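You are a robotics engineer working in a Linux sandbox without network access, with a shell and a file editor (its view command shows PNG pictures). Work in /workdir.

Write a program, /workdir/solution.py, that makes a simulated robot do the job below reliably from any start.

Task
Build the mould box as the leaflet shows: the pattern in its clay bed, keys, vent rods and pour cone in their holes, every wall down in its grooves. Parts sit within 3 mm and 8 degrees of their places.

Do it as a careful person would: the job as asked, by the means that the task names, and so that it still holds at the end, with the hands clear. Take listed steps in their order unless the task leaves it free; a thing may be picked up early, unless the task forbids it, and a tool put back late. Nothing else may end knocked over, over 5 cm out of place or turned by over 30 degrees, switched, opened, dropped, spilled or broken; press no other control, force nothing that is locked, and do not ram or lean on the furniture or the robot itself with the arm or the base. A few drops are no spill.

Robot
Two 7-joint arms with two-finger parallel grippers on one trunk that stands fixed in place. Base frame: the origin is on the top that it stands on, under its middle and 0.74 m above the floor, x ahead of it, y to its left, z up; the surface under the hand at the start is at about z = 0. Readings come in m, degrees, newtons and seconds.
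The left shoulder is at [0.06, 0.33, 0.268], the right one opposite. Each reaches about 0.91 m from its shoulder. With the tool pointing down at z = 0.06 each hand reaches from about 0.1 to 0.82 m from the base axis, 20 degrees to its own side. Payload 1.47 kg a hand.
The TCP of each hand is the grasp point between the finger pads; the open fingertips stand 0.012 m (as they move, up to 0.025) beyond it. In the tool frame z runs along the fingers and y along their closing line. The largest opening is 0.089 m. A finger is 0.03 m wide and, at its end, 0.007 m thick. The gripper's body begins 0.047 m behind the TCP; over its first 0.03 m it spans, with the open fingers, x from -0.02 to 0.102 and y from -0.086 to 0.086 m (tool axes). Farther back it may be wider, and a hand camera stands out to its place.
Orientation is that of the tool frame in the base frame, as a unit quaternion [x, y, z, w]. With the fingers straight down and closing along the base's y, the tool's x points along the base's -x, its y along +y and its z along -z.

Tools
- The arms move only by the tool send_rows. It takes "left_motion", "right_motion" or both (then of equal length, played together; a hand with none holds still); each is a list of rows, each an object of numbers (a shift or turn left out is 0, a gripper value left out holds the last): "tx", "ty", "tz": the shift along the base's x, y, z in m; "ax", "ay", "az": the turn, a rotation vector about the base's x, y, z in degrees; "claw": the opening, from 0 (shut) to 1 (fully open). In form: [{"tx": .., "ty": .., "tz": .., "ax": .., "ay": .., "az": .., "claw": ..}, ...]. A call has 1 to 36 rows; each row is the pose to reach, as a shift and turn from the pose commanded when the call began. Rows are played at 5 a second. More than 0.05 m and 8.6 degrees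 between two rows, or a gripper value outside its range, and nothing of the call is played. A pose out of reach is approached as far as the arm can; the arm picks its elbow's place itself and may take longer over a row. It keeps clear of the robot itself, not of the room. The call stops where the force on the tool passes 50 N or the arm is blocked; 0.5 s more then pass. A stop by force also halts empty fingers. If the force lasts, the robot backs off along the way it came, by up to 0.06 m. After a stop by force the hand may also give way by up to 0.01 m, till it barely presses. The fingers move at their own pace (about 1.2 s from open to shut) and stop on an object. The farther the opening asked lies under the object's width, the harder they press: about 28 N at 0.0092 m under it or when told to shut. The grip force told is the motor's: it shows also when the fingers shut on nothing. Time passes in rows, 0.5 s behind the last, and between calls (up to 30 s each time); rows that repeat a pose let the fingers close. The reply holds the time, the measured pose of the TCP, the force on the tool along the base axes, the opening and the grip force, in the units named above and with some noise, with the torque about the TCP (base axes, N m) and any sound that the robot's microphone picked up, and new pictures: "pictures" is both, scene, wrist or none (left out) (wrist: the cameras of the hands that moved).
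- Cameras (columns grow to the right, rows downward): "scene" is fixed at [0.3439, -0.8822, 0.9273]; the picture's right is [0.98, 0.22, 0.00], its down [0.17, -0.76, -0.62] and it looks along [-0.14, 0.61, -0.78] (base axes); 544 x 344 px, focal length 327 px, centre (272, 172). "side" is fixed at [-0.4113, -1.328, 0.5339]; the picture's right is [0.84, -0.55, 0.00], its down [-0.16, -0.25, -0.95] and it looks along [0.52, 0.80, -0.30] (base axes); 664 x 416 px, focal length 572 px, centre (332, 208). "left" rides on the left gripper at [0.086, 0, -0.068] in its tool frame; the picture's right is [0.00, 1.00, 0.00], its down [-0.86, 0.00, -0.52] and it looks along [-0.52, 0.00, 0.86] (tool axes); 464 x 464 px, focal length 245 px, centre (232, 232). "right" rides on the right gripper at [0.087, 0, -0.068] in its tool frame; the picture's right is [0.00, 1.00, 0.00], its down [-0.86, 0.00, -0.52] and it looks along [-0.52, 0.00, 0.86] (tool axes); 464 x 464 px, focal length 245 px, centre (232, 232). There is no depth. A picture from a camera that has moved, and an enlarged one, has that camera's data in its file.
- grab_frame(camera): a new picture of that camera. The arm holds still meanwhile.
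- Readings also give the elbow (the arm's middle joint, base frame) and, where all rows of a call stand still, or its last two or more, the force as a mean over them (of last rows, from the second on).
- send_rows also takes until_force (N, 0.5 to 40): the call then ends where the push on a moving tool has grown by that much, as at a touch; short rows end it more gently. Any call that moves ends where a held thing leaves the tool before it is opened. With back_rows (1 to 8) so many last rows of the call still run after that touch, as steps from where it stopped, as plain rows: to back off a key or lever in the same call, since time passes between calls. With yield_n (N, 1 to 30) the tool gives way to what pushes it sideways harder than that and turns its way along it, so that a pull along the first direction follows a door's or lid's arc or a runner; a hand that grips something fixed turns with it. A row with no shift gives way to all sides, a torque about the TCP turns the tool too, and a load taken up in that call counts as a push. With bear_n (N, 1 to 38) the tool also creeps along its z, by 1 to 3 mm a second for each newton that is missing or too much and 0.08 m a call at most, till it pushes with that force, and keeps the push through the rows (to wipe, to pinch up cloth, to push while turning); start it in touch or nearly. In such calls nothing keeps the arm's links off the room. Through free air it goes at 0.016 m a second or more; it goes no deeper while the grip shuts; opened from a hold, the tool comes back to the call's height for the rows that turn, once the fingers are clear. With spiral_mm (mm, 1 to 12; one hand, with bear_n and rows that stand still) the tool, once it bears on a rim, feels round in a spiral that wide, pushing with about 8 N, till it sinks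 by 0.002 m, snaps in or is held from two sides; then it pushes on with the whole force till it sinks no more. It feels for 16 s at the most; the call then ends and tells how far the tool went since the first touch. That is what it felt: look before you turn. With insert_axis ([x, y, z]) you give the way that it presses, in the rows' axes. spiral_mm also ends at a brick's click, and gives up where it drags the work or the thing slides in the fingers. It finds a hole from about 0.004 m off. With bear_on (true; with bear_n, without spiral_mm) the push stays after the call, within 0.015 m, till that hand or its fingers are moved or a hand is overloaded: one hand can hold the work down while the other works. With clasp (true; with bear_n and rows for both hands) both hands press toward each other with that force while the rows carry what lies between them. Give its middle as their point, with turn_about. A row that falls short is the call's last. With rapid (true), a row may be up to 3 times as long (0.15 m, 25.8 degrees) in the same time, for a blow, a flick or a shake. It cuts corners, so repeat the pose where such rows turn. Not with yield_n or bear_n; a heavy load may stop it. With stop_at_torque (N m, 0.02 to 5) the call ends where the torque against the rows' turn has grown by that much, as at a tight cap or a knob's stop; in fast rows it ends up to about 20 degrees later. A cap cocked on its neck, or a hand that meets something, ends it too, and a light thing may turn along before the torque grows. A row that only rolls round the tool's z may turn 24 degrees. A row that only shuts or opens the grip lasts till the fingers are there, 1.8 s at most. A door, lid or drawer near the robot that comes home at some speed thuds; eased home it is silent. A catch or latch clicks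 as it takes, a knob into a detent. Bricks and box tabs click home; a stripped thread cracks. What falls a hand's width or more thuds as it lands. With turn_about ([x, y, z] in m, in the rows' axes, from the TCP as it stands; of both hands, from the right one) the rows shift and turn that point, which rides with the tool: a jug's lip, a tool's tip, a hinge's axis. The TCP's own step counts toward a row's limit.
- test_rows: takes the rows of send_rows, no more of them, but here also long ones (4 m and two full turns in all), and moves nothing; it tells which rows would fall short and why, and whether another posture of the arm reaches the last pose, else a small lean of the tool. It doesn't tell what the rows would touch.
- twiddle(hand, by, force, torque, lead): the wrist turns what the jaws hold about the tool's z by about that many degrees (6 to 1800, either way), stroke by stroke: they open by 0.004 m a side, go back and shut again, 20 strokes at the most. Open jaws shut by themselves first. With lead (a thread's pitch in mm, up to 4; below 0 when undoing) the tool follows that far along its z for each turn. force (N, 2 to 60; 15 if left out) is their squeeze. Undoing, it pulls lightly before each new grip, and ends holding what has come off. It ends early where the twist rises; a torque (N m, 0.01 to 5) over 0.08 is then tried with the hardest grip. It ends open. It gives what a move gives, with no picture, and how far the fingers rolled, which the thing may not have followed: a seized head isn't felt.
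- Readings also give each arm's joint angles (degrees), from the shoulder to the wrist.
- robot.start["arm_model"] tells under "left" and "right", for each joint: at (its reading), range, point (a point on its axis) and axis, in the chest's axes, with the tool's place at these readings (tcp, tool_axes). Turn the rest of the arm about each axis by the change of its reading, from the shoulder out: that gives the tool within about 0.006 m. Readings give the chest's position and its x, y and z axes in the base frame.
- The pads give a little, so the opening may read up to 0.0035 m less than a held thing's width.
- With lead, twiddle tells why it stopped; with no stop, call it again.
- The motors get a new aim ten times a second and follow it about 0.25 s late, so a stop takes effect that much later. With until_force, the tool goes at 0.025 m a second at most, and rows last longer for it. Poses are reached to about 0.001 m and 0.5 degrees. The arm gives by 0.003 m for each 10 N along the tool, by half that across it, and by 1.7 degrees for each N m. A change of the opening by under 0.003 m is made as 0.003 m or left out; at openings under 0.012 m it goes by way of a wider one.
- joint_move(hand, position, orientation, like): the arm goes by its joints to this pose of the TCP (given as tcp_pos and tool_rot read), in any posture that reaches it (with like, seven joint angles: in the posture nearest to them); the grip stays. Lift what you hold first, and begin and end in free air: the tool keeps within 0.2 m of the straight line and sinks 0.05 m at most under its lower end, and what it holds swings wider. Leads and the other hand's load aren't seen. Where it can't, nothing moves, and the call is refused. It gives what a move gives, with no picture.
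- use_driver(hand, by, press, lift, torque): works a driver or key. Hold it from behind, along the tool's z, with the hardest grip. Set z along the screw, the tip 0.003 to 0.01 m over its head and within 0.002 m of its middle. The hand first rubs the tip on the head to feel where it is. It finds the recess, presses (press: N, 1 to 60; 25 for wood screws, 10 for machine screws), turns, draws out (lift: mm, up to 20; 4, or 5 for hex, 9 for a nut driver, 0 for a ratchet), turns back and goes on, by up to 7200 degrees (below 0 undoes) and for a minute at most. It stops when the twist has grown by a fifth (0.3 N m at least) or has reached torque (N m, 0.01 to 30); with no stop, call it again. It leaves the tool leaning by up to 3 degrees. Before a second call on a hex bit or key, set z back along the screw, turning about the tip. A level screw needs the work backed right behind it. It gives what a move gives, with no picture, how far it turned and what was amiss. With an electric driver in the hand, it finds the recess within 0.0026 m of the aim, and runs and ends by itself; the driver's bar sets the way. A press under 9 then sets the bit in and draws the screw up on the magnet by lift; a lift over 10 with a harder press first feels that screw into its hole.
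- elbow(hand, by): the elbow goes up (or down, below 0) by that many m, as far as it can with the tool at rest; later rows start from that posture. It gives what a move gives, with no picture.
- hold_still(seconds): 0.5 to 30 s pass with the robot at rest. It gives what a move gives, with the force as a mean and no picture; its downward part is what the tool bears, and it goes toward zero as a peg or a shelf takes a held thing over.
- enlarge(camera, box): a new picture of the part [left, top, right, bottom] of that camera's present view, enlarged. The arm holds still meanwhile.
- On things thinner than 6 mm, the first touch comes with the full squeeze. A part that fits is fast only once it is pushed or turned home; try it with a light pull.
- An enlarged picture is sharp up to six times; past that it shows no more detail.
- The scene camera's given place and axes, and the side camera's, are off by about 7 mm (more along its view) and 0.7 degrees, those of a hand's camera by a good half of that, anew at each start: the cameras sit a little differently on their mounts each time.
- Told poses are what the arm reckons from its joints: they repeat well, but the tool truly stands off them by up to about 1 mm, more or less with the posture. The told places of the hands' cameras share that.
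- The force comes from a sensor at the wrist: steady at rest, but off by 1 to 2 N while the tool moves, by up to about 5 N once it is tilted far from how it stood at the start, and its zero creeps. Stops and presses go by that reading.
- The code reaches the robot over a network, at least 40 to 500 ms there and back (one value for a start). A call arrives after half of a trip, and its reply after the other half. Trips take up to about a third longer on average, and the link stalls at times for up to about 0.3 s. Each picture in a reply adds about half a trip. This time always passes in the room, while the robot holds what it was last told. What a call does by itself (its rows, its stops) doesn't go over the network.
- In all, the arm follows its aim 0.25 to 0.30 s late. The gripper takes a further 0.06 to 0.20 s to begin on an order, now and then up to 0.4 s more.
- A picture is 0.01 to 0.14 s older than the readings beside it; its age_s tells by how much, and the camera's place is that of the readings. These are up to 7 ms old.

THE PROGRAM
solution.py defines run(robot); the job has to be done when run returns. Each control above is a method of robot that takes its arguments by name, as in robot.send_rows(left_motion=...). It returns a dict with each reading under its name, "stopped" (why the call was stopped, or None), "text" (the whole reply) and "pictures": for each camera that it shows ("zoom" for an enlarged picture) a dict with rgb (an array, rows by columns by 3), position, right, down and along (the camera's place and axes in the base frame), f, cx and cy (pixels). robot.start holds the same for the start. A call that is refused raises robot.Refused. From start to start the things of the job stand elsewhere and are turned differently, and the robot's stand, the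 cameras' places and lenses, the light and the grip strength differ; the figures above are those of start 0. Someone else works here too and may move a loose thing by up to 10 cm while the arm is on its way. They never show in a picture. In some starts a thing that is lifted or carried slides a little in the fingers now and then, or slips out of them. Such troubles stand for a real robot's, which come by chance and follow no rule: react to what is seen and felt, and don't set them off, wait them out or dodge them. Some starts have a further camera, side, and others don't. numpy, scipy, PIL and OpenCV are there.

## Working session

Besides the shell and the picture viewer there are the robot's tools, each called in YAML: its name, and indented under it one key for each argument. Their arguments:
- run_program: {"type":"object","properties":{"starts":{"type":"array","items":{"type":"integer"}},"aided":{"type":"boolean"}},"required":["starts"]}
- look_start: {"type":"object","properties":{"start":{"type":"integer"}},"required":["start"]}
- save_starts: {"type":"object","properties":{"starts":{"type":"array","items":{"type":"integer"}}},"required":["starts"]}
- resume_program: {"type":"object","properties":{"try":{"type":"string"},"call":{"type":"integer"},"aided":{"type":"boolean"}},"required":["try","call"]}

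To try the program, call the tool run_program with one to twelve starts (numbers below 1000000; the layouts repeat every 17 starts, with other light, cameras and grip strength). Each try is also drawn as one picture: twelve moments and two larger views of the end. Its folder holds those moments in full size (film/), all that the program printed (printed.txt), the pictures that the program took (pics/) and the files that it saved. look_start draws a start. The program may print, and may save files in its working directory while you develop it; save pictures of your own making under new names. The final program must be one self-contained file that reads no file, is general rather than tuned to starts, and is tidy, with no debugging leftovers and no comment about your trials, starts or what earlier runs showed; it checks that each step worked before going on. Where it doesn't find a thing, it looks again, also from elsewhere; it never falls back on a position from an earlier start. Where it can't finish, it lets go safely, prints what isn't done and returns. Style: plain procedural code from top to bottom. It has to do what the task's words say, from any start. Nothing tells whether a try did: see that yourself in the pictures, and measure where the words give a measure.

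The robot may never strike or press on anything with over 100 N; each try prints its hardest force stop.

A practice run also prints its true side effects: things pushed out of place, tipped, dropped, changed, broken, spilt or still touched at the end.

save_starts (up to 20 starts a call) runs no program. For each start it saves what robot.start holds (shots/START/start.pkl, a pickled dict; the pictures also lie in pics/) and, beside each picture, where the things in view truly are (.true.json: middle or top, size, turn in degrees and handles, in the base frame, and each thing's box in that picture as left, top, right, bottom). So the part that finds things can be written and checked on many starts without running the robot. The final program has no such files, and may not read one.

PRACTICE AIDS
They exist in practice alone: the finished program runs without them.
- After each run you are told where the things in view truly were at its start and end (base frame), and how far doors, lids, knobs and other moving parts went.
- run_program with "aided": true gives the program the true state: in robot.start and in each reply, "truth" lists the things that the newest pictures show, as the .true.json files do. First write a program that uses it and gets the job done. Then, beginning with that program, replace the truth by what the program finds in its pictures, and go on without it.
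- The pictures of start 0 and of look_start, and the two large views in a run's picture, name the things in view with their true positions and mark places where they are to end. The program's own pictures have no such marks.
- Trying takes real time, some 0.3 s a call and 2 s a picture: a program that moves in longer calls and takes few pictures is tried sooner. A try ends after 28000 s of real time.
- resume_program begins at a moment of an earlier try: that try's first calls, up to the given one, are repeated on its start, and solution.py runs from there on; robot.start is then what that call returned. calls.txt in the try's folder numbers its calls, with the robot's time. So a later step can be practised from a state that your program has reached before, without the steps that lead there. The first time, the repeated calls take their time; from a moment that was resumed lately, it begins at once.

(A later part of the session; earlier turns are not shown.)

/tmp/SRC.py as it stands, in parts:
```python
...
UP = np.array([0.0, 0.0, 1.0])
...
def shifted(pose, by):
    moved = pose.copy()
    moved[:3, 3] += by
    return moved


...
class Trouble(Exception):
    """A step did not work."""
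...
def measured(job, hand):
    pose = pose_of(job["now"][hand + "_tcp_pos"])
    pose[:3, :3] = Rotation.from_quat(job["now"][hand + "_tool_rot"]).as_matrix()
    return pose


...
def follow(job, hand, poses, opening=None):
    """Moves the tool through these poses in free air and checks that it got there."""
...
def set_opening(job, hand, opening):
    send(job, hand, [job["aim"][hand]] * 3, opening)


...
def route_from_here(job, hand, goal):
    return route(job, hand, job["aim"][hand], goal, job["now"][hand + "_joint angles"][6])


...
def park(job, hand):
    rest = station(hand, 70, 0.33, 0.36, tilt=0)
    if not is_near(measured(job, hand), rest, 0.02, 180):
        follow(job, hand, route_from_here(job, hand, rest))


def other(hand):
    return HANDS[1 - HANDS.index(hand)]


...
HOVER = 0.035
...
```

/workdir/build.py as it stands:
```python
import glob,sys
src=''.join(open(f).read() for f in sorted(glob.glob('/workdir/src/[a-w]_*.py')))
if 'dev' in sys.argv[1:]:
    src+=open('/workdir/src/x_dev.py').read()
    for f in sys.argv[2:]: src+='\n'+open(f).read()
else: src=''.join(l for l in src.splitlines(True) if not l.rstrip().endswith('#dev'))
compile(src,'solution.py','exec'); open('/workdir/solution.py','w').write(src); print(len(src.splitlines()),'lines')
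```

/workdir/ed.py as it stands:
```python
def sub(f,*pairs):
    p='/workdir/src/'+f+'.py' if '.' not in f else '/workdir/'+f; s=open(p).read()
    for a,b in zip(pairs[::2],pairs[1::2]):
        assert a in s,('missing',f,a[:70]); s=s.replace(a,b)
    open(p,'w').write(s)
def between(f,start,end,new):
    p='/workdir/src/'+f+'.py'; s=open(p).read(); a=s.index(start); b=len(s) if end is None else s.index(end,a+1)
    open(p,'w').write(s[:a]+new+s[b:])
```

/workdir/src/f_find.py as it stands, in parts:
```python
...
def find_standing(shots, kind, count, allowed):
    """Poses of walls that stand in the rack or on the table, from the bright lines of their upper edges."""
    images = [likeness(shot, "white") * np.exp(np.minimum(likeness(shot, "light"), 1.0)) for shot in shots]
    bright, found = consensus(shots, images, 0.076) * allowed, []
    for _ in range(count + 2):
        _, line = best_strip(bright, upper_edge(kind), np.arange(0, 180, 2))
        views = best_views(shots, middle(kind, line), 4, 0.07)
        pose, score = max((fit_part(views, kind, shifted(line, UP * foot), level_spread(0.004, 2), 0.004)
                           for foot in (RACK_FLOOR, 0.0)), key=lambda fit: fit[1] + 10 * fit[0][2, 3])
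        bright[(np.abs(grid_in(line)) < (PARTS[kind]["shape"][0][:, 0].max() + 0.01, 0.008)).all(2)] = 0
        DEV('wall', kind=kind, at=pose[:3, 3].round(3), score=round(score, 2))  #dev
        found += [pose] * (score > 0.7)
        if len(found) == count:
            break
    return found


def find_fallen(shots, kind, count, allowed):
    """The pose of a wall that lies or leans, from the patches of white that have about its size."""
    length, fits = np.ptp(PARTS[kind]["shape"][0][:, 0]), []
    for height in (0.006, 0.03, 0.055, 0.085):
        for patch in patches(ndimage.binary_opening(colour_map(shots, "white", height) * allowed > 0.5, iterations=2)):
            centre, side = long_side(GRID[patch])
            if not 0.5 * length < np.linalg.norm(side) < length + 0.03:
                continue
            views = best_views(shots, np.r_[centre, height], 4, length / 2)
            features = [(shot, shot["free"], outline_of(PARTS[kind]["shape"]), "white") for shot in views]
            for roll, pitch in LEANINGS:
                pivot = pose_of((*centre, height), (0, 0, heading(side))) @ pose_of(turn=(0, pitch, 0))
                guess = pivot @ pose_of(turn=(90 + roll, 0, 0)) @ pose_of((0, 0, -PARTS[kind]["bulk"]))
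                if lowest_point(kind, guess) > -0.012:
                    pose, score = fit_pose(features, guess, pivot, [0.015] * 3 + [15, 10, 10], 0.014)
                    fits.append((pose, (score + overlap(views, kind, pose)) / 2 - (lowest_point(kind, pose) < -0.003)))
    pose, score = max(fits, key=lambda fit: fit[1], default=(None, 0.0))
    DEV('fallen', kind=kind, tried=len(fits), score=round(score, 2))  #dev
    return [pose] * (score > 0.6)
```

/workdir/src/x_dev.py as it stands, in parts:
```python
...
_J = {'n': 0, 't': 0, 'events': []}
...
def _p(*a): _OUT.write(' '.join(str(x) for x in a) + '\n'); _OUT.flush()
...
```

```bash
cd /workdir && python3 - <<'E'
from ed import *
sub('f_find','''        found += [pose] * (score > 0.7)
        if len(found) == count:
            break
''','''        if score > 0.7:
            found.append(pose)
        if len(found) == count:
            break
''','''return [pose] * (score > 0.6)''','''return [pose] if score > 0.6 else []''')
E
python3 t17.py 013_start0:-1 013_start0:0 017_start46 017_start47 017_start48 017_start49 017_start50 017_start50:1
```

```text
== 013_start0:-1   w l 0.02 ;  w l 0.02 ;  w l 0.01 ;  w l 0.0 ;  w s 0.12 ;  w s 0.22 ;  w s 0.34 ;  w s 0.07 ;  f l 0.98 34;  f s 0.0 0;
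   13 + 0 t29 pattern [ 0.  -0.1 -0.8] 90 90; key [ 0.3 -1.  -0.2] 0 0; key [-0.3 -1.  -5. ] 171 0; key [-0.7 -0.7 -5.7] 171 0; key [-0.4  0.6 -1. ] 0 0; rod [ 0.1  0.3 -0.4] 0 0; rod [-0.3  0.   0.1] 0 0; cone [ 0.2 -0.9 -1.2] 0 0; post [ 0.5 -1.  -0.1] 0 0; post [ 2.1 -0.3 10. ] 0 0; post [-0.5  5.3 10. ] 0 0; post [ 0.5  0.6 -4.7] 0 0; long wall [ 0.5 -1.6  1.8] 116 116; 
== 013_start0:0   w l 0.99 ;  w l 0.99 ;  w s 0.99 ;  w s 1.0 ;
   16 + 0 t21 key [-19.6 -15.  -16.4] 90 0; 
== 017_start46   w l 0.98 ;  w l 1.0 ;  w s 0.99 ;  w s 0.94 ;
   16 + 0 t20 key [ 0.9 -1.3  0.5] 180 0; 
== 017_start47   w l 1.0 ;  w l 0.98 ;  w s 0.9 ;  w s 0.99 ;
   16 + 0 t21 
== 017_start48   w l 1.0 ;  w l 0.99 ;  w s 0.98 ;  w s 0.98 ;
   16 + 0 t20 
== 017_start49   w l 1.0 ;  w l 0.99 ;  w s 0.98 ;  w s 0.99 ;
   16 + 0 t20 
== 017_start50   w l 0.99 ;  w l 1.0 ;  w s 0.98 ;  w s 0.96 ;
   16 + 0 t20 
== 017_start50:1   w l 0.99 ;  w l 0.99 ;  w s 0.99 ;  w s 0.97 ;
   4 + 12 t4 
```

```bash
cd /workdir && cat > drop.py <<'E'
_SKIP, _DROPS = [], []
_pick0, _begin0 = pick_up, begin
def begin(robot):
    job = _begin0(robot)
    for k in _SKIP: job["setbacks"][k] = 99
    _J['rng'] = np.random.default_rng(int(abs(job["bracket"]["left"][0, 3]) * 1e7) + int(robot.start["pictures"]["scene"]["rgb"].sum()))
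    _J['drops'] = [_J['rng'].choice(d) for d in _DROPS]
    return job
def pick_up(job, plan):
    _pick0(job, plan)
    kind, hand = plan["thing"]["kind"], plan["hand"]
    if kind in _J['drops'] and plan["put"]["place"]:
        _J['drops'].remove(kind)
        park(job, other(hand))
        way = route_from_here(job, hand, shifted(plan["put"]["tool"], UP * (plan["put"]["depth"] + HOVER)))
        n = int(_J['rng'].integers(2, max(3, int(len(way) * _FRAC))))
        follow(job, hand, way[:n])
        set_opening(job, hand, job["load"]["width"] + 0.008)
        _p('   DROPPED', kind, n, len(way), measured(job, hand)[:3, 3].round(3))
        job["load"] = None
        raise Trouble("dropped (dev)")
E
cat > cfg.py <<'E'
_SKIP = ['pattern', 'key', 'rod', 'cone']
_DROPS = [['short wall', 'long wall']]
_ABORT, _CALLS, _FRAC = 3, 700, 0.7
E
python3 build.py dev drop.py cfg.py
```

```text
1968 lines
```

run_program:
  starts: [51,52,54,55,56,58,60,62]
  aided: true

```text
start 51: the program ran to its end; ended at 961 s after 519 calls; force stops 0; side effects: none; picture: runs/018_start51/film.png
truly, at the start (base frame, m): moulding board middle [0.277, -0.216, 0.026], turned -41.0 degrees; small bottle pattern middle [0.39, -0.444, 0.028], turned -174.0 degrees; mould key middle [0.452, -0.451, 0.015], turned -174.0 degrees; mould key middle [0.395, -0.601, 0.015], turned -19.0 degrees; mould key middle [0.02, -0.433, 0.015], turned -48.0 degrees; mould key middle [0.168, -0.527, 0.015], turned 87.0 degrees; vent rod middle [0.296, -0.41, 0.036], turned -90.0 degrees; vent rod middle [0.296, -0.455, 0.036], turned -90.0 degrees; pour cone middle [0.132, -0.439, 0.029], turned 47.0 degrees; corner post middle [0.37, 0.265, 0.044], turned 113.0 degrees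; corner post middle [0.397, 0.171, 0.044], turned -152.0 degrees; corner post middle [0.461, 0.138, 0.044], turned 91.0 degrees; corner post middle [0.387, 0.077, 0.044], turned 9.0 degrees; short box wall middle [0.113, 0.085, 0.042], turned -113.0 degrees; short box wall middle [0.148, 0.07, 0.042], turned -113.0 degrees; long box wall middle [0.183, 0.055, 0.042], turned -113.0 degrees
truly, at the end (base frame, m): moulding board middle [0.277, -0.216, 0.026], turned -41.0 degrees; small bottle pattern middle [0.39, -0.444, 0.028], turned -174.0 degrees; mould key middle [0.452, -0.451, 0.015], turned -174.0 degrees; mould key middle [0.395, -0.601, 0.015], turned -19.0 degrees; mould key middle [0.02, -0.433, 0.015], turned -48.0 degrees; mould key middle [0.168, -0.527, 0.015], turned 87.0 degrees; vent rod middle [0.296, -0.41, 0.036], turned -90.0 degrees; vent rod middle [0.296, -0.455, 0.036], turned -90.0 degrees; pour cone middle [0.132, -0.439, 0.029], turned 47.0 degrees; corner post middle [0.16, -0.198, 0.054], turned -40.0 degrees; corner post middle [0.24, -0.104, 0.054], turned -131.0 degrees; corner post middle [0.393, -0.234, 0.054], turned 141.0 degrees; corner post middle [0.313, -0.328, 0.054], turned 49.0 degrees; short box wall middle [0.2, -0.151, 0.06], turned -131.0 degrees; short box wall middle [0.353, -0.281, 0.06], turned -130.0 degrees; long box wall middle [0.237, -0.263, 0.06], turned 139.0 degrees
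post: the right arm fell short; looking again
long wall: dropped (dev); looking again
long wall: the right arm was stopped in row 4 (right hand): the held thing left the tool; the commanded pose is now the measured one; looking again
Not in place: 1 x pattern, 4 x key, 2 x rod, 1 x cone
calls 519 t 960 cpu 129 {'trouble': 3, 'down': 1, 'study long wall': 1, 'handed': 1}

start 52: the program ran to its end; ended at 580 s after 446 calls; force stops 0; side effects: none; picture: runs/018_start52/film.png
truly, at the start (base frame, m): moulding board middle [0.356, -0.043, 0.026], turned -88.0 degrees; small bottle pattern middle [0.395, -0.326, 0.028], turned 165.0 degrees; mould key middle [0.312, -0.393, 0.007], turned -111.0 degrees; mould key middle [0.427, -0.472, 0.015], turned -70.0 degrees; mould key middle [0.379, -0.204, 0.015], turned -146.0 degrees; mould key middle [0.149, -0.136, 0.015], turned 155.0 degrees; vent rod middle [0.291, -0.295, 0.036], turned -103.0 degrees; vent rod middle [0.281, -0.339, 0.036], turned -103.0 degrees; pour cone middle [0.346, -0.443, 0.029], turned -175.0 degrees; corner post middle [0.514, 0.248, 0.044], turned 0.0 degrees; corner post middle [0.225, 0.008, 0.044], turned 93.0 degrees; corner post middle [0.354, 0.397, 0.044], turned -159.0 degrees; corner post middle [0.571, 0.332, 0.044], turned 93.0 degrees; short box wall middle [0.187, 0.232, 0.042], turned -68.0 degrees; short box wall middle [0.222, 0.246, 0.042], turned -68.0 degrees; long box wall middle [0.257, 0.261, 0.042], turned -68.0 degrees
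truly, at the end (base frame, m): moulding board middle [0.356, -0.043, 0.026], turned -88.0 degrees; small bottle pattern middle [0.395, -0.326, 0.028], turned 165.0 degrees; mould key middle [0.312, -0.393, 0.007], turned -111.0 degrees; mould key middle [0.427, -0.472, 0.015], turned -70.0 degrees; mould key middle [0.379, -0.204, 0.015], turned -146.0 degrees; mould key middle [0.149, -0.136, 0.015], turned 155.0 degrees; vent rod middle [0.291, -0.295, 0.036], turned -103.0 degrees; vent rod middle [0.281, -0.339, 0.036], turned -103.0 degrees; pour cone middle [0.346, -0.443, 0.029], turned -175.0 degrees; corner post middle [0.291, 0.056, 0.054], turned -87.0 degrees; corner post middle [0.415, 0.06, 0.054], turned -178.0 degrees; corner post middle [0.297, -0.144, 0.054], turned 2.0 degrees; corner post middle [0.422, -0.14, 0.054], turned 92.0 degrees; short box wall middle [0.36, -0.142, 0.06], turned 2.0 degrees; short box wall middle [0.353, 0.058, 0.06], turned 2.0 degrees; long box wall middle [0.419, -0.04, 0.06], turned -88.0 degrees
long wall: dropped (dev); looking again
Not in place: 1 x pattern, 4 x key, 2 x rod, 1 x cone
calls 446 t 580 cpu 71 {'trouble': 1}

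start 54: the program ran to its end; ended at 757 s after 478 calls; force stops 0; side effects: none; picture: runs/018_start54/film.png
truly, at the start (base frame, m): moulding board middle [0.337, -0.176, 0.026], turned -88.0 degrees; small bottle pattern middle [0.433, -0.383, 0.028], turned -171.0 degrees; mould key middle [0.203, -0.293, 0.015], turned 95.0 degrees; mould key middle [0.484, -0.154, 0.015], turned -25.0 degrees; mould key middle [0.133, -0.4, 0.015], turned -53.0 degrees; mould key middle [0.431, -0.523, 0.015], turned -83.0 degrees; vent rod middle [0.346, -0.36, 0.036], turned -90.0 degrees; vent rod middle [0.346, -0.405, 0.036], turned -90.0 degrees; pour cone middle [0.512, -0.361, 0.029], turned 115.0 degrees; corner post middle [0.513, -0.104, 0.044], turned -58.0 degrees; corner post middle [0.127, -0.122, 0.044], turned 88.0 degrees; corner post middle [0.462, 0.227, 0.044], turned 175.0 degrees; corner post middle [0.52, -0.026, 0.044], turned 102.0 degrees; short box wall middle [0.205, 0.114, 0.042], turned -115.0 degrees; short box wall middle [0.24, 0.098, 0.042], turned -115.0 degrees; long box wall middle [0.274, 0.082, 0.042], turned -115.0 degrees
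truly, at the end (base frame, m): moulding board middle [0.337, -0.176, 0.026], turned -88.0 degrees; small bottle pattern middle [0.433, -0.383, 0.028], turned -171.0 degrees; mould key middle [0.203, -0.293, 0.015], turned 95.0 degrees; mould key middle [0.484, -0.154, 0.015], turned -25.0 degrees; mould key middle [0.133, -0.4, 0.015], turned -53.0 degrees; mould key middle [0.431, -0.523, 0.015], turned -83.0 degrees; vent rod middle [0.346, -0.36, 0.036], turned -90.0 degrees; vent rod middle [0.346, -0.405, 0.036], turned -90.0 degrees; pour cone middle [0.512, -0.361, 0.029], turned 115.0 degrees; corner post middle [0.271, -0.077, 0.054], turned -88.0 degrees; corner post middle [0.401, -0.274, 0.054], turned 92.0 degrees; corner post middle [0.278, -0.277, 0.054], turned 2.0 degrees; corner post middle [0.396, -0.073, 0.054], turned -178.0 degrees; short box wall middle [0.34, -0.275, 0.06], turned -179.0 degrees; short box wall middle [0.334, -0.075, 0.06], turned 2.0 degrees; long box wall middle [0.399, -0.174, 0.06], turned 91.0 degrees
long wall: dropped (dev); looking again
long wall: the left arm was stopped in row 5 (left hand): the held thing left the tool; the commanded pose is now the measured one; looking again
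Not in place: 1 x pattern, 4 x key, 2 x rod, 1 x cone
calls 478 t 757 cpu 121 {'trouble': 2, 'study long wall': 4, 'down': 1, 'handed': 1}

start 55: the program ran to its end; ended at 685 s after 401 calls; force stops 0; side effects: none; picture: runs/018_start55/film.png
truly, at the start (base frame, m): moulding board middle [0.343, -0.118, 0.026], turned -105.0 degrees; small bottle pattern middle [0.479, -0.357, 0.028], turned 163.0 degrees; mould key middle [0.416, -0.462, 0.015], turned 35.0 degrees; mould key middle [0.5, -0.136, 0.015], turned 154.0 degrees; mould key middle [0.383, -0.421, 0.015], turned -37.0 degrees; mould key middle [0.184, -0.224, 0.015], turned 149.0 degrees; vent rod middle [0.346, -0.31, 0.036], turned -90.0 degrees; vent rod middle [0.346, -0.355, 0.036], turned -90.0 degrees; pour cone middle [0.27, -0.523, 0.029], turned -159.0 degrees; corner post middle [0.609, 0.276, 0.044], turned 16.0 degrees; corner post middle [0.424, 0.311, 0.044], turned -91.0 degrees; corner post middle [0.317, 0.094, 0.044], turned -174.0 degrees; corner post middle [0.488, 0.292, 0.044], turned -176.0 degrees; short box wall middle [0.276, 0.228, 0.042], turned -92.0 degrees; short box wall middle [0.314, 0.227, 0.042], turned -92.0 degrees; long box wall middle [0.352, 0.225, 0.042], turned -92.0 degrees
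truly, at the end (base frame, m): moulding board middle [0.343, -0.118, 0.026], turned -105.0 degrees; small bottle pattern middle [0.479, -0.357, 0.028], turned 163.0 degrees; mould key middle [0.416, -0.462, 0.015], turned 35.0 degrees; mould key middle [0.5, -0.136, 0.015], turned 154.0 degrees; mould key middle [0.383, -0.421, 0.015], turned -37.0 degrees; mould key middle [0.184, -0.224, 0.015], turned 149.0 degrees; vent rod middle [0.346, -0.31, 0.036], turned -90.0 degrees; vent rod middle [0.346, -0.355, 0.036], turned -90.0 degrees; pour cone middle [0.27, -0.523, 0.029], turned -159.0 degrees; corner post middle [0.378, -0.231, 0.054], turned 75.0 degrees; corner post middle [0.258, -0.199, 0.054], turned -15.0 degrees; corner post middle [0.429, -0.037, 0.054], turned 165.0 degrees; corner post middle [0.31, -0.005, 0.054], turned -105.0 degrees; short box wall middle [0.318, -0.214, 0.06], turned -15.0 degrees; short box wall middle [0.37, -0.021, 0.06], turned -15.0 degrees; long box wall middle [0.403, -0.133, 0.06], turned -105.0 degrees
short wall: the left arm fell short; looking again
long wall: dropped (dev); looking again
Not in place: 1 x pattern, 4 x key, 2 x rod, 1 x cone
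calls 401 t 685 cpu 89 {'trouble': 2, 'nudge': 1}

start 56: the program ran to its end; ended at 690 s after 451 calls; force stops 0; side effects: none; picture: runs/018_start56/film.png
truly, at the start (base frame, m): moulding board middle [0.334, 0.12, 0.026], turned 75.0 degrees; small bottle pattern middle [0.314, -0.17, 0.028], turned -156.0 degrees; mould key middle [0.488, -0.009, 0.015], turned -4.0 degrees; mould key middle [0.118, 0.032, 0.015], turned -136.0 degrees; mould key middle [0.385, -0.07, 0.015], turned -122.0 degrees; mould key middle [0.463, -0.071, 0.015], turned 50.0 degrees; vent rod middle [0.212, -0.123, 0.036], turned -126.0 degrees; vent rod middle [0.185, -0.159, 0.036], turned -126.0 degrees; pour cone middle [0.187, -0.314, 0.029], turned 88.0 degrees; corner post middle [0.589, 0.357, 0.044], turned -37.0 degrees; corner post middle [0.4, 0.395, 0.044], turned 21.0 degrees; corner post middle [0.471, 0.446, 0.044], turned 170.0 degrees; corner post middle [0.412, 0.328, 0.044], turned -95.0 degrees; short box wall middle [0.229, 0.381, 0.042], turned -73.0 degrees; short box wall middle [0.265, 0.392, 0.042], turned -73.0 degrees; long box wall middle [0.302, 0.404, 0.042], turned -73.0 degrees
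truly, at the end (base frame, m): moulding board middle [0.334, 0.12, 0.026], turned 75.0 degrees; small bottle pattern middle [0.314, -0.17, 0.028], turned -156.0 degrees; mould key middle [0.488, -0.009, 0.015], turned -4.0 degrees; mould key middle [0.118, 0.032, 0.015], turned -136.0 degrees; mould key middle [0.385, -0.07, 0.015], turned -122.0 degrees; mould key middle [0.463, -0.071, 0.015], turned 50.0 degrees; vent rod middle [0.212, -0.123, 0.036], turned -126.0 degrees; vent rod middle [0.185, -0.159, 0.036], turned -126.0 degrees; pour cone middle [0.187, -0.314, 0.029], turned 88.0 degrees; corner post middle [0.42, 0.2, 0.054], turned 165.0 degrees; corner post middle [0.368, 0.008, 0.054], turned 75.0 degrees; corner post middle [0.248, 0.04, 0.054], turned -15.0 degrees; corner post middle [0.3, 0.233, 0.054], turned -105.0 degrees; short box wall middle [0.347, 0.29, 0.035], turned -11.0 degrees; short box wall middle [0.36, 0.216, 0.06], turned 165.0 degrees; long box wall middle [0.301, 0.398, 0.042], turned -72.0 degrees
short wall: dropped (dev); looking again
short wall: the short wall is not to be seen; looking again
short wall: the short wall is not to be seen; looking again
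short wall: the short wall is not to be seen; looking again
ABORTED (dev)
calls 451 t 690 cpu 98 {'down': 2, 'trouble': 4}

start 58: the program ran to its end; ended at 608 s after 376 calls; force stops 0; side effects: none; picture: runs/018_start58/film.png
truly, at the start (base frame, m): moulding board middle [0.351, -0.134, 0.026], turned 169.0 degrees; small bottle pattern middle [0.382, -0.33, 0.028], turned -158.0 degrees; mould key middle [0.145, -0.194, 0.015], turned -45.0 degrees; mould key middle [0.432, -0.427, 0.015], turned -106.0 degrees; mould key middle [0.478, -0.327, 0.015], turned -109.0 degrees; mould key middle [0.176, -0.268, 0.015], turned -140.0 degrees; vent rod middle [0.296, -0.31, 0.036], turned -90.0 degrees; vent rod middle [0.296, -0.355, 0.036], turned -90.0 degrees; pour cone middle [0.24, -0.523, 0.029], turned 30.0 degrees; corner post middle [0.526, 0.304, 0.044], turned 149.0 degrees; corner post middle [0.102, 0.068, 0.044], turned -75.0 degrees; corner post middle [0.398, 0.023, 0.044], turned -138.0 degrees; corner post middle [0.466, 0.125, 0.044], turned 35.0 degrees; short box wall middle [0.212, 0.147, 0.042], turned -89.0 degrees; short box wall middle [0.25, 0.148, 0.042], turned -89.0 degrees; long box wall middle [0.288, 0.149, 0.042], turned -89.0 degrees
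truly, at the end (base frame, m): moulding board middle [0.351, -0.134, 0.026], turned 169.0 degrees; small bottle pattern middle [0.382, -0.33, 0.028], turned -158.0 degrees; mould key middle [0.145, -0.194, 0.015], turned -45.0 degrees; mould key middle [0.432, -0.427, 0.015], turned -106.0 degrees; mould key middle [0.478, -0.327, 0.015], turned -109.0 degrees; mould key middle [0.176, -0.268, 0.015], turned -140.0 degrees; vent rod middle [0.296, -0.31, 0.036], turned -90.0 degrees; vent rod middle [0.296, -0.355, 0.036], turned -90.0 degrees; pour cone middle [0.24, -0.523, 0.029], turned 30.0 degrees; corner post middle [0.241, -0.177, 0.054], turned -10.0 degrees; corner post middle [0.264, -0.055, 0.054], turned -101.0 degrees; corner post middle [0.46, -0.092, 0.054], turned 169.0 degrees; corner post middle [0.437, -0.214, 0.054], turned 79.0 degrees; short box wall middle [0.448, -0.154, 0.06], turned -101.0 degrees; short box wall middle [0.245, 0.118, 0.027], turned -89.0 degrees; long box wall middle [0.284, 0.15, 0.042], turned -89.0 degrees
short wall: dropped (dev); looking again
short wall: the short wall is not to be seen; looking again
short wall: the short wall is not to be seen; looking again
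short wall: the short wall is not to be seen; looking again
ABORTED (dev)
calls 376 t 608 cpu 92 {'spiral post': 2, 'trouble': 4}

start 60: the program ran to its end; ended at 921 s after 505 calls; force stops 0; side effects: none; picture: runs/018_start60/film.png
truly, at the start (base frame, m): moulding board middle [0.352, -0.061, 0.026], turned -87.0 degrees; small bottle pattern middle [0.457, -0.282, 0.028], turned -157.0 degrees; mould key middle [0.285, 0.128, 0.015], turned -44.0 degrees; mould key middle [0.229, -0.186, 0.015], turned -13.0 degrees; mould key middle [0.172, -0.185, 0.015], turned -98.0 degrees; vent rod middle [0.328, -0.292, 0.036], turned -89.0 degrees; vent rod middle [0.329, -0.337, 0.036], turned -89.0 degrees; pour cone middle [0.383, -0.254, 0.029], turned -169.0 degrees; corner post middle [0.358, 0.12, 0.044], turned 145.0 degrees; corner post middle [0.496, 0.04, 0.044], turned -85.0 degrees; corner post middle [0.59, 0.254, 0.044], turned 44.0 degrees; corner post middle [0.609, 0.173, 0.044], turned 19.0 degrees; short box wall middle [0.317, 0.216, 0.042], turned -58.0 degrees; short box wall middle [0.349, 0.236, 0.042], turned -58.0 degrees; long box wall middle [0.381, 0.257, 0.042], turned -58.0 degrees; long box wall middle [0.413, 0.277, 0.042], turned -58.0 degrees
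truly, at the end (base frame, m): moulding board middle [0.352, -0.061, 0.026], turned -87.0 degrees; small bottle pattern middle [0.457, -0.282, 0.028], turned -157.0 degrees; mould key middle [0.285, 0.128, 0.015], turned -44.0 degrees; mould key middle [0.229, -0.186, 0.015], turned -13.0 degrees; mould key middle [0.126, -0.209, 0.015], turned 140.0 degrees; mould key middle [0.172, -0.185, 0.015], turned -98.0 degrees; vent rod middle [0.328, -0.292, 0.036], turned -89.0 degrees; vent rod middle [0.329, -0.337, 0.036], turned -89.0 degrees; pour cone middle [0.383, -0.254, 0.029], turned -169.0 degrees; corner post middle [0.42, -0.157, 0.054], turned 93.0 degrees; corner post middle [0.409, 0.042, 0.054], turned -177.0 degrees; corner post middle [0.296, -0.164, 0.054], turned 2.0 degrees; corner post middle [0.284, 0.036, 0.054], turned -87.0 degrees; short box wall middle [0.347, 0.039, 0.06], turned 3.0 degrees; short box wall middle [0.358, -0.161, 0.06], turned 3.0 degrees; long box wall middle [0.29, -0.064, 0.06], turned 93.0 degrees
post: the left arm was stopped in row 4 (left hand): the held thing left the tool; the commanded pose is now the measured one; looking again
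long wall: dropped (dev); looking again
long wall: the long wall is not to be seen; looking again
Not in place: 1 x pattern, 4 x key, 2 x rod, 1 x cone
calls 505 t 921 cpu 128 {'trouble': 3, 'doubt': 2, 'study long wall': 2, 'handed': 1}

start 62: the program ran to its end; ended at 552 s after 340 calls; force stops 0; side effects: none; picture: runs/018_start62/film.png
truly, at the start (base frame, m): moulding board middle [0.276, 0.11, 0.026], turned 3.0 degrees; small bottle pattern middle [0.468, -0.185, 0.028], turned -155.0 degrees; mould key middle [0.197, -0.176, 0.015], turned -144.0 degrees; mould key middle [0.137, -0.207, 0.015], turned 160.0 degrees; mould key middle [0.156, -0.132, 0.015], turned 130.0 degrees; mould key middle [0.191, -0.23, 0.015], turned 23.0 degrees; vent rod middle [0.357, -0.175, 0.036], turned -85.0 degrees; vent rod middle [0.362, -0.22, 0.036], turned -85.0 degrees; pour cone middle [0.39, -0.074, 0.029], turned 178.0 degrees; corner post middle [0.516, 0.025, 0.044], turned 152.0 degrees; corner post middle [0.462, 0.394, 0.044], turned -57.0 degrees; corner post middle [0.543, 0.343, 0.044], turned -6.0 degrees; corner post middle [0.57, 0.401, 0.044], turned -79.0 degrees; short box wall middle [0.266, 0.314, 0.042], turned -86.0 degrees; short box wall middle [0.304, 0.317, 0.042], turned -86.0 degrees; long box wall middle [0.342, 0.319, 0.042], turned -86.0 degrees
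truly, at the end (base frame, m): moulding board middle [0.276, 0.11, 0.026], turned 3.0 degrees; small bottle pattern middle [0.468, -0.185, 0.028], turned -155.0 degrees; mould key middle [0.197, -0.176, 0.015], turned -144.0 degrees; mould key middle [0.137, -0.207, 0.015], turned 160.0 degrees; mould key middle [0.156, -0.132, 0.015], turned 130.0 degrees; mould key middle [0.191, -0.23, 0.015], turned 23.0 degrees; vent rod middle [0.357, -0.175, 0.036], turned -85.0 degrees; vent rod middle [0.362, -0.22, 0.036], turned -85.0 degrees; pour cone middle [0.39, -0.074, 0.029], turned 178.0 degrees; corner post middle [0.374, 0.178, 0.054], turned -177.0 degrees; corner post middle [0.38, 0.053, 0.054], turned 93.0 degrees; corner post middle [0.174, 0.167, 0.054], turned -87.0 degrees; corner post middle [0.18, 0.043, 0.054], turned 3.0 degrees; short box wall middle [0.377, 0.116, 0.06], turned -87.0 degrees; short box wall middle [0.177, 0.105, 0.06], turned -87.0 degrees; long box wall middle [0.281, 0.048, 0.06], turned 3.0 degrees
long wall: dropped (dev); looking again
Not in place: 1 x pattern, 4 x key, 2 x rod, 1 x cone
calls 340 t 552 cpu 83 {'spiral post': 1, 'trouble': 1, 'study long wall': 1, 'handed': 1}
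```

```bash
cd /workdir && for s in 51 54; do echo "== $s"; grep -v -E "notches|locate|stations|\] board|inspect post|calibrated" runs/018_start$s/dev.txt | awk '/DROPPED|fell short/{f=1} {if(f)print; else {a=b;b=c;c=$0}} /fell short/&&!g{g=1;print "  PREV",a;print "  PREV",b;print "  PREV",c}' | grep -v -E "plan post|put post|gripped 0.025|\] test" | cut -c1-200 | head -75; done
```

```text
== 51
[139 t240] trouble {'text': 'post: the right arm fell short'}
  PREV [129 t222] check [0.0, 0.1, 0.0] [0.0, 0.0, 0.0] q 0.91 true-est [-0.1, 0.5, -0.0] tilt 0
  PREV [133 t229] gripped 0.026 23.2 [-0.4, 0.2, 0.3] [-0.1, 0.1, -0.1]
  PREV [137 t237] held [-0.8, -0.2, 0.6] [-0.2, 0.0, -0.0] q 0.70 true-est [0.6, -0.6, -0.8] tilt 0
[143 t247] held [-0.8, -0.0, -1.0] [-0.2, -0.1, -0.0] q 0.72 true-est [-0.7, 1.3, 0.7] tilt 0
[145 t254] down {'kind': 'post', 'short': -0.0003}
[214 t353] inspect long wall [-0.1, -0.0, 1.9] [0.0, -0.0, 0.0] q 0.03 true-est [-52.7, 317.8, -19.9] tilt 0
[214 t353] wall {'kind': 'long wall', 'at': [0.182, 0.056, 0.006], 'score': 0.97}
[214 t353] wall {'kind': 'long wall', 'at': [0.217, 0.041, 0.006], 'score': 0.99}
[214 t353] wall {'kind': 'short wall', 'at': [0.112, 0.085, 0.006], 'score': 1.0}
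[214 t353] wall {'kind': 'short wall', 'at': [0.147, 0.071, 0.006], 'score': 1.0}
[214 t353] survey 13 filled 3 cpu 49
[221 t389] check [2.0, -0.3, 0.0] [0.0, 0.0, -0.6] q 0.87 true-est [-0.9, 0.0, 0.0] tilt 0
[229 t412] check [-0.7, 0.3, 0.0] [0.0, 0.0, 0.9] q 0.89 true-est [-0.2, -0.3, 0.0] tilt 0
[233 t419] gripped 0.026 22.8 [0.2, 0.2, 0.6] [-0.1, 0.0, -0.1]
[237 t428] held [-1.1, -0.1, -2.3] [-0.3, 0.3, -0.0] q 0.67 true-est [1.0, -0.7, 2.3] tilt 0
[243 t436] plan short wall right cost 3.2 [0.41, 77.76, 0.08, -10.54, 0.0] -> [0.3, 9.53, 0.1, 39.87, 0.0]  w 6+12 cpu 50
[245 t441] check [1.2, -1.5, 0.0] [0.0, 0.0, -0.1] q 0.99 true-est [-0.1, 0.6, 0.0] tilt 0
[249 t448] gripped 0.0061 22.1 [-0.0, 0.0, -0.3] [-0.1, 0.1, 0.1]
[253 t454] held [-0.3, 0.3, -0.8] [-0.1, -0.3, 0.1] q 0.86 true-est [0.7, 0.9, 0.8] tilt 0
[256 t465] level {'met': True, 'height': -0.001, 'force': [0.4, 0.7, 0.6]}
[260 t476] put short wall short 0.3 [1.2, -0.4, 0.3] [0.0, -0.2, 0.1] [0.5, 0.5, 0.2] 
[263 t480] inspect short wall [-0.0, -0.0, 0.7] [0.0, -0.0, 0.0] q 0.98 true-est [1.1, 0.3, -0.7] tilt 0
[264 t480] plan short wall right cost 3.7 [0.42, 82.89, 0.08, -15.67, 0.0] -> [0.23, 51.95, 0.1, -2.4, -0.0]  w 6+12 cpu 54
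[266 t485] check [1.2, -1.2, 0.0] [0.0, 0.0, -0.2] q 0.98 true-est [-0.0, 0.9, 0.0] tilt 0
[270 t492] gripped 0.0061 21.6 [-0.3, 0.3, -0.1] [-0.1, 0.3, -0.1]
[274 t496] held [-0.2, 0.2, -1.1] [-0.2, -0.2, 0.1] q 0.93 true-est [1.1, 0.8, 1.1] tilt 0
[277 t507] level {'met': True, 'height': -0.0014, 'force': [0.0, 0.5, 1.2]}
[281 t518] put short wall short 0.6 [1.0, 0.3, 0.6] [0.1, -0.2, -0.0] [0.4, 0.0, 0.2] 
[284 t521] inspect short wall [-0.3, 0.0, -1.0] [0.0, -0.2, -0.1] q 1.00 true-est [0.4, 1.0, 1.0] tilt 0
[285 t521] plan long wall right cost 2.6 [0.4, 67.09, 0.08, 0.15, 0.0] -> [0.3, 32.18, 0.1, -72.6, 0.0]  w 6+12 cpu 58
[287 t525] check [1.0, -0.9, 0.0] [0.0, 0.0, -0.1] q 1.00 true-est [-34.8, 14.9, 0.0] tilt 0
[291 t532] gripped 0.0061 23.0 [0.9, 0.0, 0.0] [0.1, 0.1, 0.2]
   !! 294 None ['heard: thud'] [0.2886, -0.0623, 0.22]
   DROPPED long wall 9 17 [ 0.289 -0.062  0.22 ]
[294 t538] trouble {'text': 'long wall: dropped (dev)'}
[360 t628] wall {'kind': 'long wall', 'at': [0.182, 0.055, 0.006], 'score': 0.99}
[360 t628] wall {'kind': 'long wall', 'at': [0.795, 0.444, 0.006], 'score': 0.0}
[360 t628] wall {'kind': 'long wall', 'at': [0.795, 0.246, 0.006], 'score': 0.0}
[360 t628] wall {'kind': 'long wall', 'at': [0.795, 0.051, 0.006], 'score': 0.02}
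[360 t628] fallen {'kind': 'long wall', 'tried': 70, 'score': 0.99}
[360 t628] survey 10 filled 6 cpu 83
   odd long wall [0.32, -0.005, 0.002] axis [0.24, -0.97, 0.02] true-est [-137.2, 60.1, 40.1] tilt 0
[373 t673] wall {'kind': 'long wall', 'at': [0.315, 0.04, 0.006], 'score': 0.16}
[373 t673] wall {'kind': 'long wall', 'at': [0.319, 0.026, 0.006], 'score': 0.02}
[373 t673] wall {'kind': 'long wall', 'at': [0.321, 0.016, 0.006], 'score': 0.01}
[373 t673] fallen {'kind': 'long wall', 'tried': 17, 'score': 0.85}
[373 t673] study long wall ['long wall [0.321, -0.004, 0.003] axis [0.24, -0.97, 0.08] true-est [-138.4, 58.9, 39.0] tilt 0']
[374 t673] plan long wall right cost 3.8 [0.43, 50.39, 0.02, -36.53, 0.0] -> [0.45, 46.7, 0.24, -46.7, 0.0] RELAY w 72+12 cpu 88
[376 t682] check [0.1, -1.1, 0.0] [-0.0, -0.0, 0.0] q 0.92 true-est [-138.5, 60.0, 39.0] tilt 0
[380 t688] gripped 0.072 22.4 [0.5, 0.4, -0.2] [0.1, 0.0, 0.0]
[384 t692] held [-0.1, 0.9, -1.0] [0.2, -0.3, 0.3] q 0.86 true-est [-177.6, 53.7, -183.6] tilt 0
[390 t710] gripped 0.0067 22.7 [-0.2, -1.1, 0.6] [-0.6, -0.1, 0.0]
[396 t722] handed {'found': True}
[399 t726] held [0.0, 0.3, -0.3] [-0.0, -0.2, 0.2] q 0.82 true-est [-133.4, 224.1, -127.3] tilt 0
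[402 t737] level {'met': True, 'height': -0.0002, 'force': [-0.5, -0.2, -0.4]}
[406 t748] put long wall short 0.1 [0.3, -0.6, 0.1] [-0.1, -0.0, -0.0] [-0.6, 0.3, 0.3] 
[409 t751] inspect long wall [-0.2, -0.0, 0.1] [0.0, -0.0, -0.1] q 0.91 true-est [-133.3, 223.8, -18.1] tilt 0
[414 t759] plan long wall right cost 6.4 [0.41, 72.38, 0.08, -5.02, -20.0] -> [0.19, 19.65, 0.1, -60.05, -20.0]  w 6+12 cpu 96
[416 t767] check [0.8, -0.8, 0.0] [0.0, 0.0, -0.2] q 0.99 true-est [0.2, 0.3, 0.0] tilt 0
[420 t774] gripped 0.0061 22.5 [0.6, 0.3, 0.0] [-0.1, -0.1, 0.0]
   !! 421 stopped in row 4 (right hand): the held thing left the tool; the commanded pose is now the measured one [] [0.1841, 0.0587, 0.1597]
[421 t775] trouble {'text': 'long wall: the right arm was stopped in row 4 (right hand): the held thing left the tool; the commanded pose is now the measured one'}
[487 t866] inspect long wall [-0.1, -0.0, 1.4] [0.0, -0.0, 0.0] q 0.03 true-est [-58.4, 306.1, -19.4] tilt 0
[487 t866] wall {'kind': 'long wall', 'at': [0.177, 0.043, 0.006], 'score': 0.91}
[487 t866] survey 9 filled 7 cpu 121
   odd key [0.05, -0.411, 0.036] axis [0.81, 0.58, 0.0] true-est [-29.6, -22.5, -21.4] tilt 0
[489 t892] plan long wall right cost 5.5 [0.42, 72.26, 0.08, -4.73, 0.0] -> [0.2, 14.32, 0.1, -54.67, 0.0]  w 6+12 cpu 121
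[491 t898] check [0.5, -1.1, 0.0] [0.0, 0.0, -0.1] q 1.00 true-est [0.4, 1.0, 0.0] tilt 0
[495 t906] gripped 0.0061 22.2 [-0.2, 0.1, -0.3] [0.2, -0.0, -0.1]
[499 t912] held [-0.4, 0.1, -2.6] [-0.1, -4.4, 0.1] q 0.86 true-est [0.4, -0.9, -0.9] tilt 4
[502 t923] level {'met': True, 'height': -0.0, 'force': [0.6, 0.1, 0.8]}
[506 t934] put long wall short 0.3 [0.5, 0.1, 0.3] [-0.1, 0.0, -0.0] [0.4, 0.3, 0.2] 
[509 t937] inspect long wall [0.1, 0.0, 0.1] [-0.0, -0.0, 0.0] q 0.83 true-est [0.2, -0.4, -0.1] tilt 0
[518 t953] final {}
== 54
   DROPPED long wall 6 10 [ 0.308 -0.082  0.22 ]
[199 t324] trouble {'text': 'long wall: dropped (dev)'}
[265 t396] inspect short wall [0.2, 0.3, -0.4] [-0.1, -0.0, -0.1] q 0.30 true-est [-0.2, 0.8, 0.4] tilt 0
[265 t396] inspect long wall [-0.0, -0.0, 0.0] [-0.0, -0.0, -0.0] q 0.00 true-est [-125.0, 255.2, -18.0] tilt 0
[265 t396] inspect long wall [0.0, 0.0, -0.3] [0.0, 0.0, 0.0] q 0.01 true-est [-1.1, 259.1, -17.7] tilt 0
[265 t396] wall {'kind': 'long wall', 'at': [0.275, 0.081, 0.006], 'score': 0.94}
[265 t396] wall {'kind': 'long wall', 'at': [0.795, 0.6, 0.006], 'score': 0.0}
[265 t396] wall {'kind': 'long wall', 'at': [0.577, -0.18, 0.006], 'score': 0.1}
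[265 t396] wall {'kind': 'long wall', 'at': [0.696, 0.745, 0.006], 'score': 0.02}
[265 t396] fallen {'kind': 'long wall', 'tried': 52, 'score': 0.87}
[265 t396] survey 10 filled 6 cpu 61
   odd long wall [0.344, -0.124, 0.084] axis [1.0, -0.04, -0.02] true-est [-70.1, 206.2, -41.5] tilt 0
[278 t440] wall {'kind': 'long wall', 'at': [0.551, -0.126, 0.006], 'score': 0.05}
[278 t440] wall {'kind': 'long wall', 'at': [0.534, -0.156, 0.006], 'score': 0.05}
[278 t440] wall {'kind': 'long wall', 'at': [0.529, -0.121, 0.006], 'score': 0.06}
[278 t440] fallen {'kind': 'long wall', 'tried': 35, 'score': 0.77}
[278 t440] study long wall ['long wall [0.344, -0.124, 0.083] axis [1.0, -0.04, -0.01] true-est [-70.2, 206.1, -41.3] tilt 0']
[279 t440] plan long wall right cost 3.4 [0.35, 35.93, 0.09, 51.35, 0.0] -> [0.57, 45.71, 0.04, 14.29, -0.0] RELAY w 72+12 cpu 67
[281 t451] check [-0.1, 1.5, 0.0] [0.0, 0.0, -0.1] q 0.96 true-est [-70.1, 204.6, -41.3] tilt 0
[285 t458] gripped 0.0721 27.0 [-0.3, -0.4, 0.1] [0.0, 0.0, 0.0]
[289 t463] held [-0.1, -0.1, -3.0] [-0.1, 0.6, -0.0] q 0.53 true-est [-185.3, 0.8, -21.4] tilt 0
[291 t470] down {'kind': 'long wall', 'short': -0.0006}
[307 t495] wall {'kind': 'long wall', 'at': [0.473, 0.085, 0.0], 'score': 0.27}
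[307 t495] wall {'kind': 'long wall', 'at': [0.465, 0.09, 0.006], 'score': 0.01}
[307 t495] wall {'kind': 'long wall', 'at': [0.453, 0.097, 0.006], 'score': 0.01}
[307 t495] fallen {'kind': 'long wall', 'tried': 18, 'score': 0.89}
[307 t495] study long wall ['long wall [0.46, 0.084, 0.002] axis [0.87, -0.49, 0.03] true-est [-185.9, -2.0, 39.6] tilt 0']
[310 t495] plan long wall left cost 1.5 [0.33, -49.16, 0.08, 114.44, 0.0] -> [0.61, -56.03, 0.1, -32.18, -0.0]  w 6+12 cpu 75
[312 t501] check [-0.4, 0.3, 0.0] [0.0, 0.0, -0.1] q 1.00 true-est [-0.3, 0.2, 0.0] tilt 0
[316 t507] gripped 0.0059 27.7 [-0.4, 0.1, -0.5] [-0.1, -0.1, 0.2]
   !! 317 stopped in row 5 (left hand): the held thing left the tool; the commanded pose is now the measured one [] [0.2742, 0.0816, 0.1523]
[317 t508] trouble {'text': 'long wall: the left arm was stopped in row 5 (left hand): the held thing left the tool; the commanded pose is now the measured one'}
[383 t584] wall {'kind': 'long wall', 'at': [0.273, 0.079, 0.006], 'score': 0.96}
[383 t584] wall {'kind': 'long wall', 'at': [0.795, 0.417, 0.006], 'score': 0.0}
[383 t584] wall {'kind': 'long wall', 'at': [0.795, 0.219, 0.006], 'score': 0.0}
[383 t584] wall {'kind': 'long wall', 'at': [0.782, 0.417, 0.006], 'score': 0.08}
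[383 t584] fallen {'kind': 'long wall', 'tried': 35, 'score': 0.99}
[383 t584] survey 10 filled 6 cpu 97
   odd long wall [0.461, 0.083, 0.002] axis [0.87, -0.49, -0.04] true-est [-187.2, -4.1, 40.1] tilt 0
[395 t614] wall {'kind': 'long wall', 'at': [0.476, 0.084, 0.006], 'score': 0.23}
[395 t614] wall {'kind': 'long wall', 'at': [0.58, 0.009, 0.006], 'score': 0.11}
[395 t614] wall {'kind': 'long wall', 'at': [0.468, 0.096, 0.006], 'score': 0.0}
[395 t614] fallen {'kind': 'long wall', 'tried': 18, 'score': 0.64}
[395 t614] study long wall ['long wall [0.481, 0.077, 0.038] axis [0.28, -0.16, -0.95] true-est [-207.2, 1.6, 4.1] tilt 0']
[398 t614] plan long wall left cost 1.6 [0.33, -49.6, 0.08, 114.94, -0.0] -> [0.61, -56.03, 0.1, -32.21, -0.0]  w 6+12 cpu 101
[400 t621] check [0.1, -0.5, 0.0] [0.0, 0.0, -0.2] q 0.98 true-est [0.6, 0.1, 0.0] tilt 0
[404 t626] gripped 0.0059 27.7 [0.7, -0.3, -0.6] [-0.1, 0.1, -0.1]
[408 t633] held [-0.6, -0.0, -0.0] [-0.0, -0.5, 0.1] q 0.74 true-est [0.2, -0.5, 0.9] tilt 0
[411 t644] level {'met': True, 'height': -0.0003, 'force': [-0.1, 0.5, 1.0]}
[415 t654] put long wall short 0.5 [1.1, 0.1, 0.5] [-0.2, 0.3, -0.2] [-0.4, 0.5, -0.4] 
[418 t657] inspect long wall [0.1, 0.1, 0.3] [-0.0, 0.1, -0.2] q 0.81 true-est [0.6, -0.5, -0.3] tilt 0
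[430 t668] wall {'kind': 'long wall', 'at': [0.581, -0.015, 0.006], 'score': 0.21}
[430 t668] wall {'kind': 'long wall', 'at': [0.48, 0.083, 0.006], 'score': 0.18}
[430 t668] wall {'kind': 'long wall', 'at': [0.471, 0.093, 0.006], 'score': 0.0}
[430 t668] fallen {'kind': 'long wall', 'tried': 25, 'score': 0.92}
[430 t668] study long wall ['long wall [0.46, 0.083, 0.002] axis [0.87, -0.49, 0.01] true-est [-60.9, -257.3, 58.0] tilt 0']
[433 t668] plan long wall left cost 3.4 [0.47, -30.33, 0.02, 90.71, -0.0] -> [0.45, -46.7, 0.24, 46.7, -0.0] RELAY w 72+12 cpu 110
[435 t675] check [-0.7, 0.1, 0.0] [0.0, 0.0, 0.1] q 1.00 true-est [-60.2, -257.4, 58.0] tilt 0
[439 t680] gripped 0.0721 26.9 [0.2, 0.2, 0.3] [0.0, -0.3, 0.2]
[443 t684] held [-1.2, -0.5, 0.2] [-0.0, 0.0, -0.2] q 0.79 true-est [39.7, -173.9, -163.1] tilt 0
[449 t702] gripped 0.0059 26.8 [-0.1, -0.1, -0.1] [-0.3, 0.2, -0.0]
[455 t714] handed {'found': True}
[458 t717] held [-0.0, 0.0, 0.3] [-0.1, -0.1, -0.1] q 0.79 true-est [125.6, 3.0, -109.6] tilt 0
[461 t727] level {'met': True, 'height': 0.0, 'force': [-0.4, 0.6, 0.5]}
[465 t737] put long wall short 0.3 [0.3, -0.6, 0.3] [0.2, -0.1, 0.2] [0.3, 0.7, -0.2] 
[468 t740] inspect long wall [-0.1, 0.0, 0.3] [0.0, -0.1, 0.2] q 0.84 true-est [124.3, 3.1, -0.3] tilt 0
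[477 t750] final {}
```

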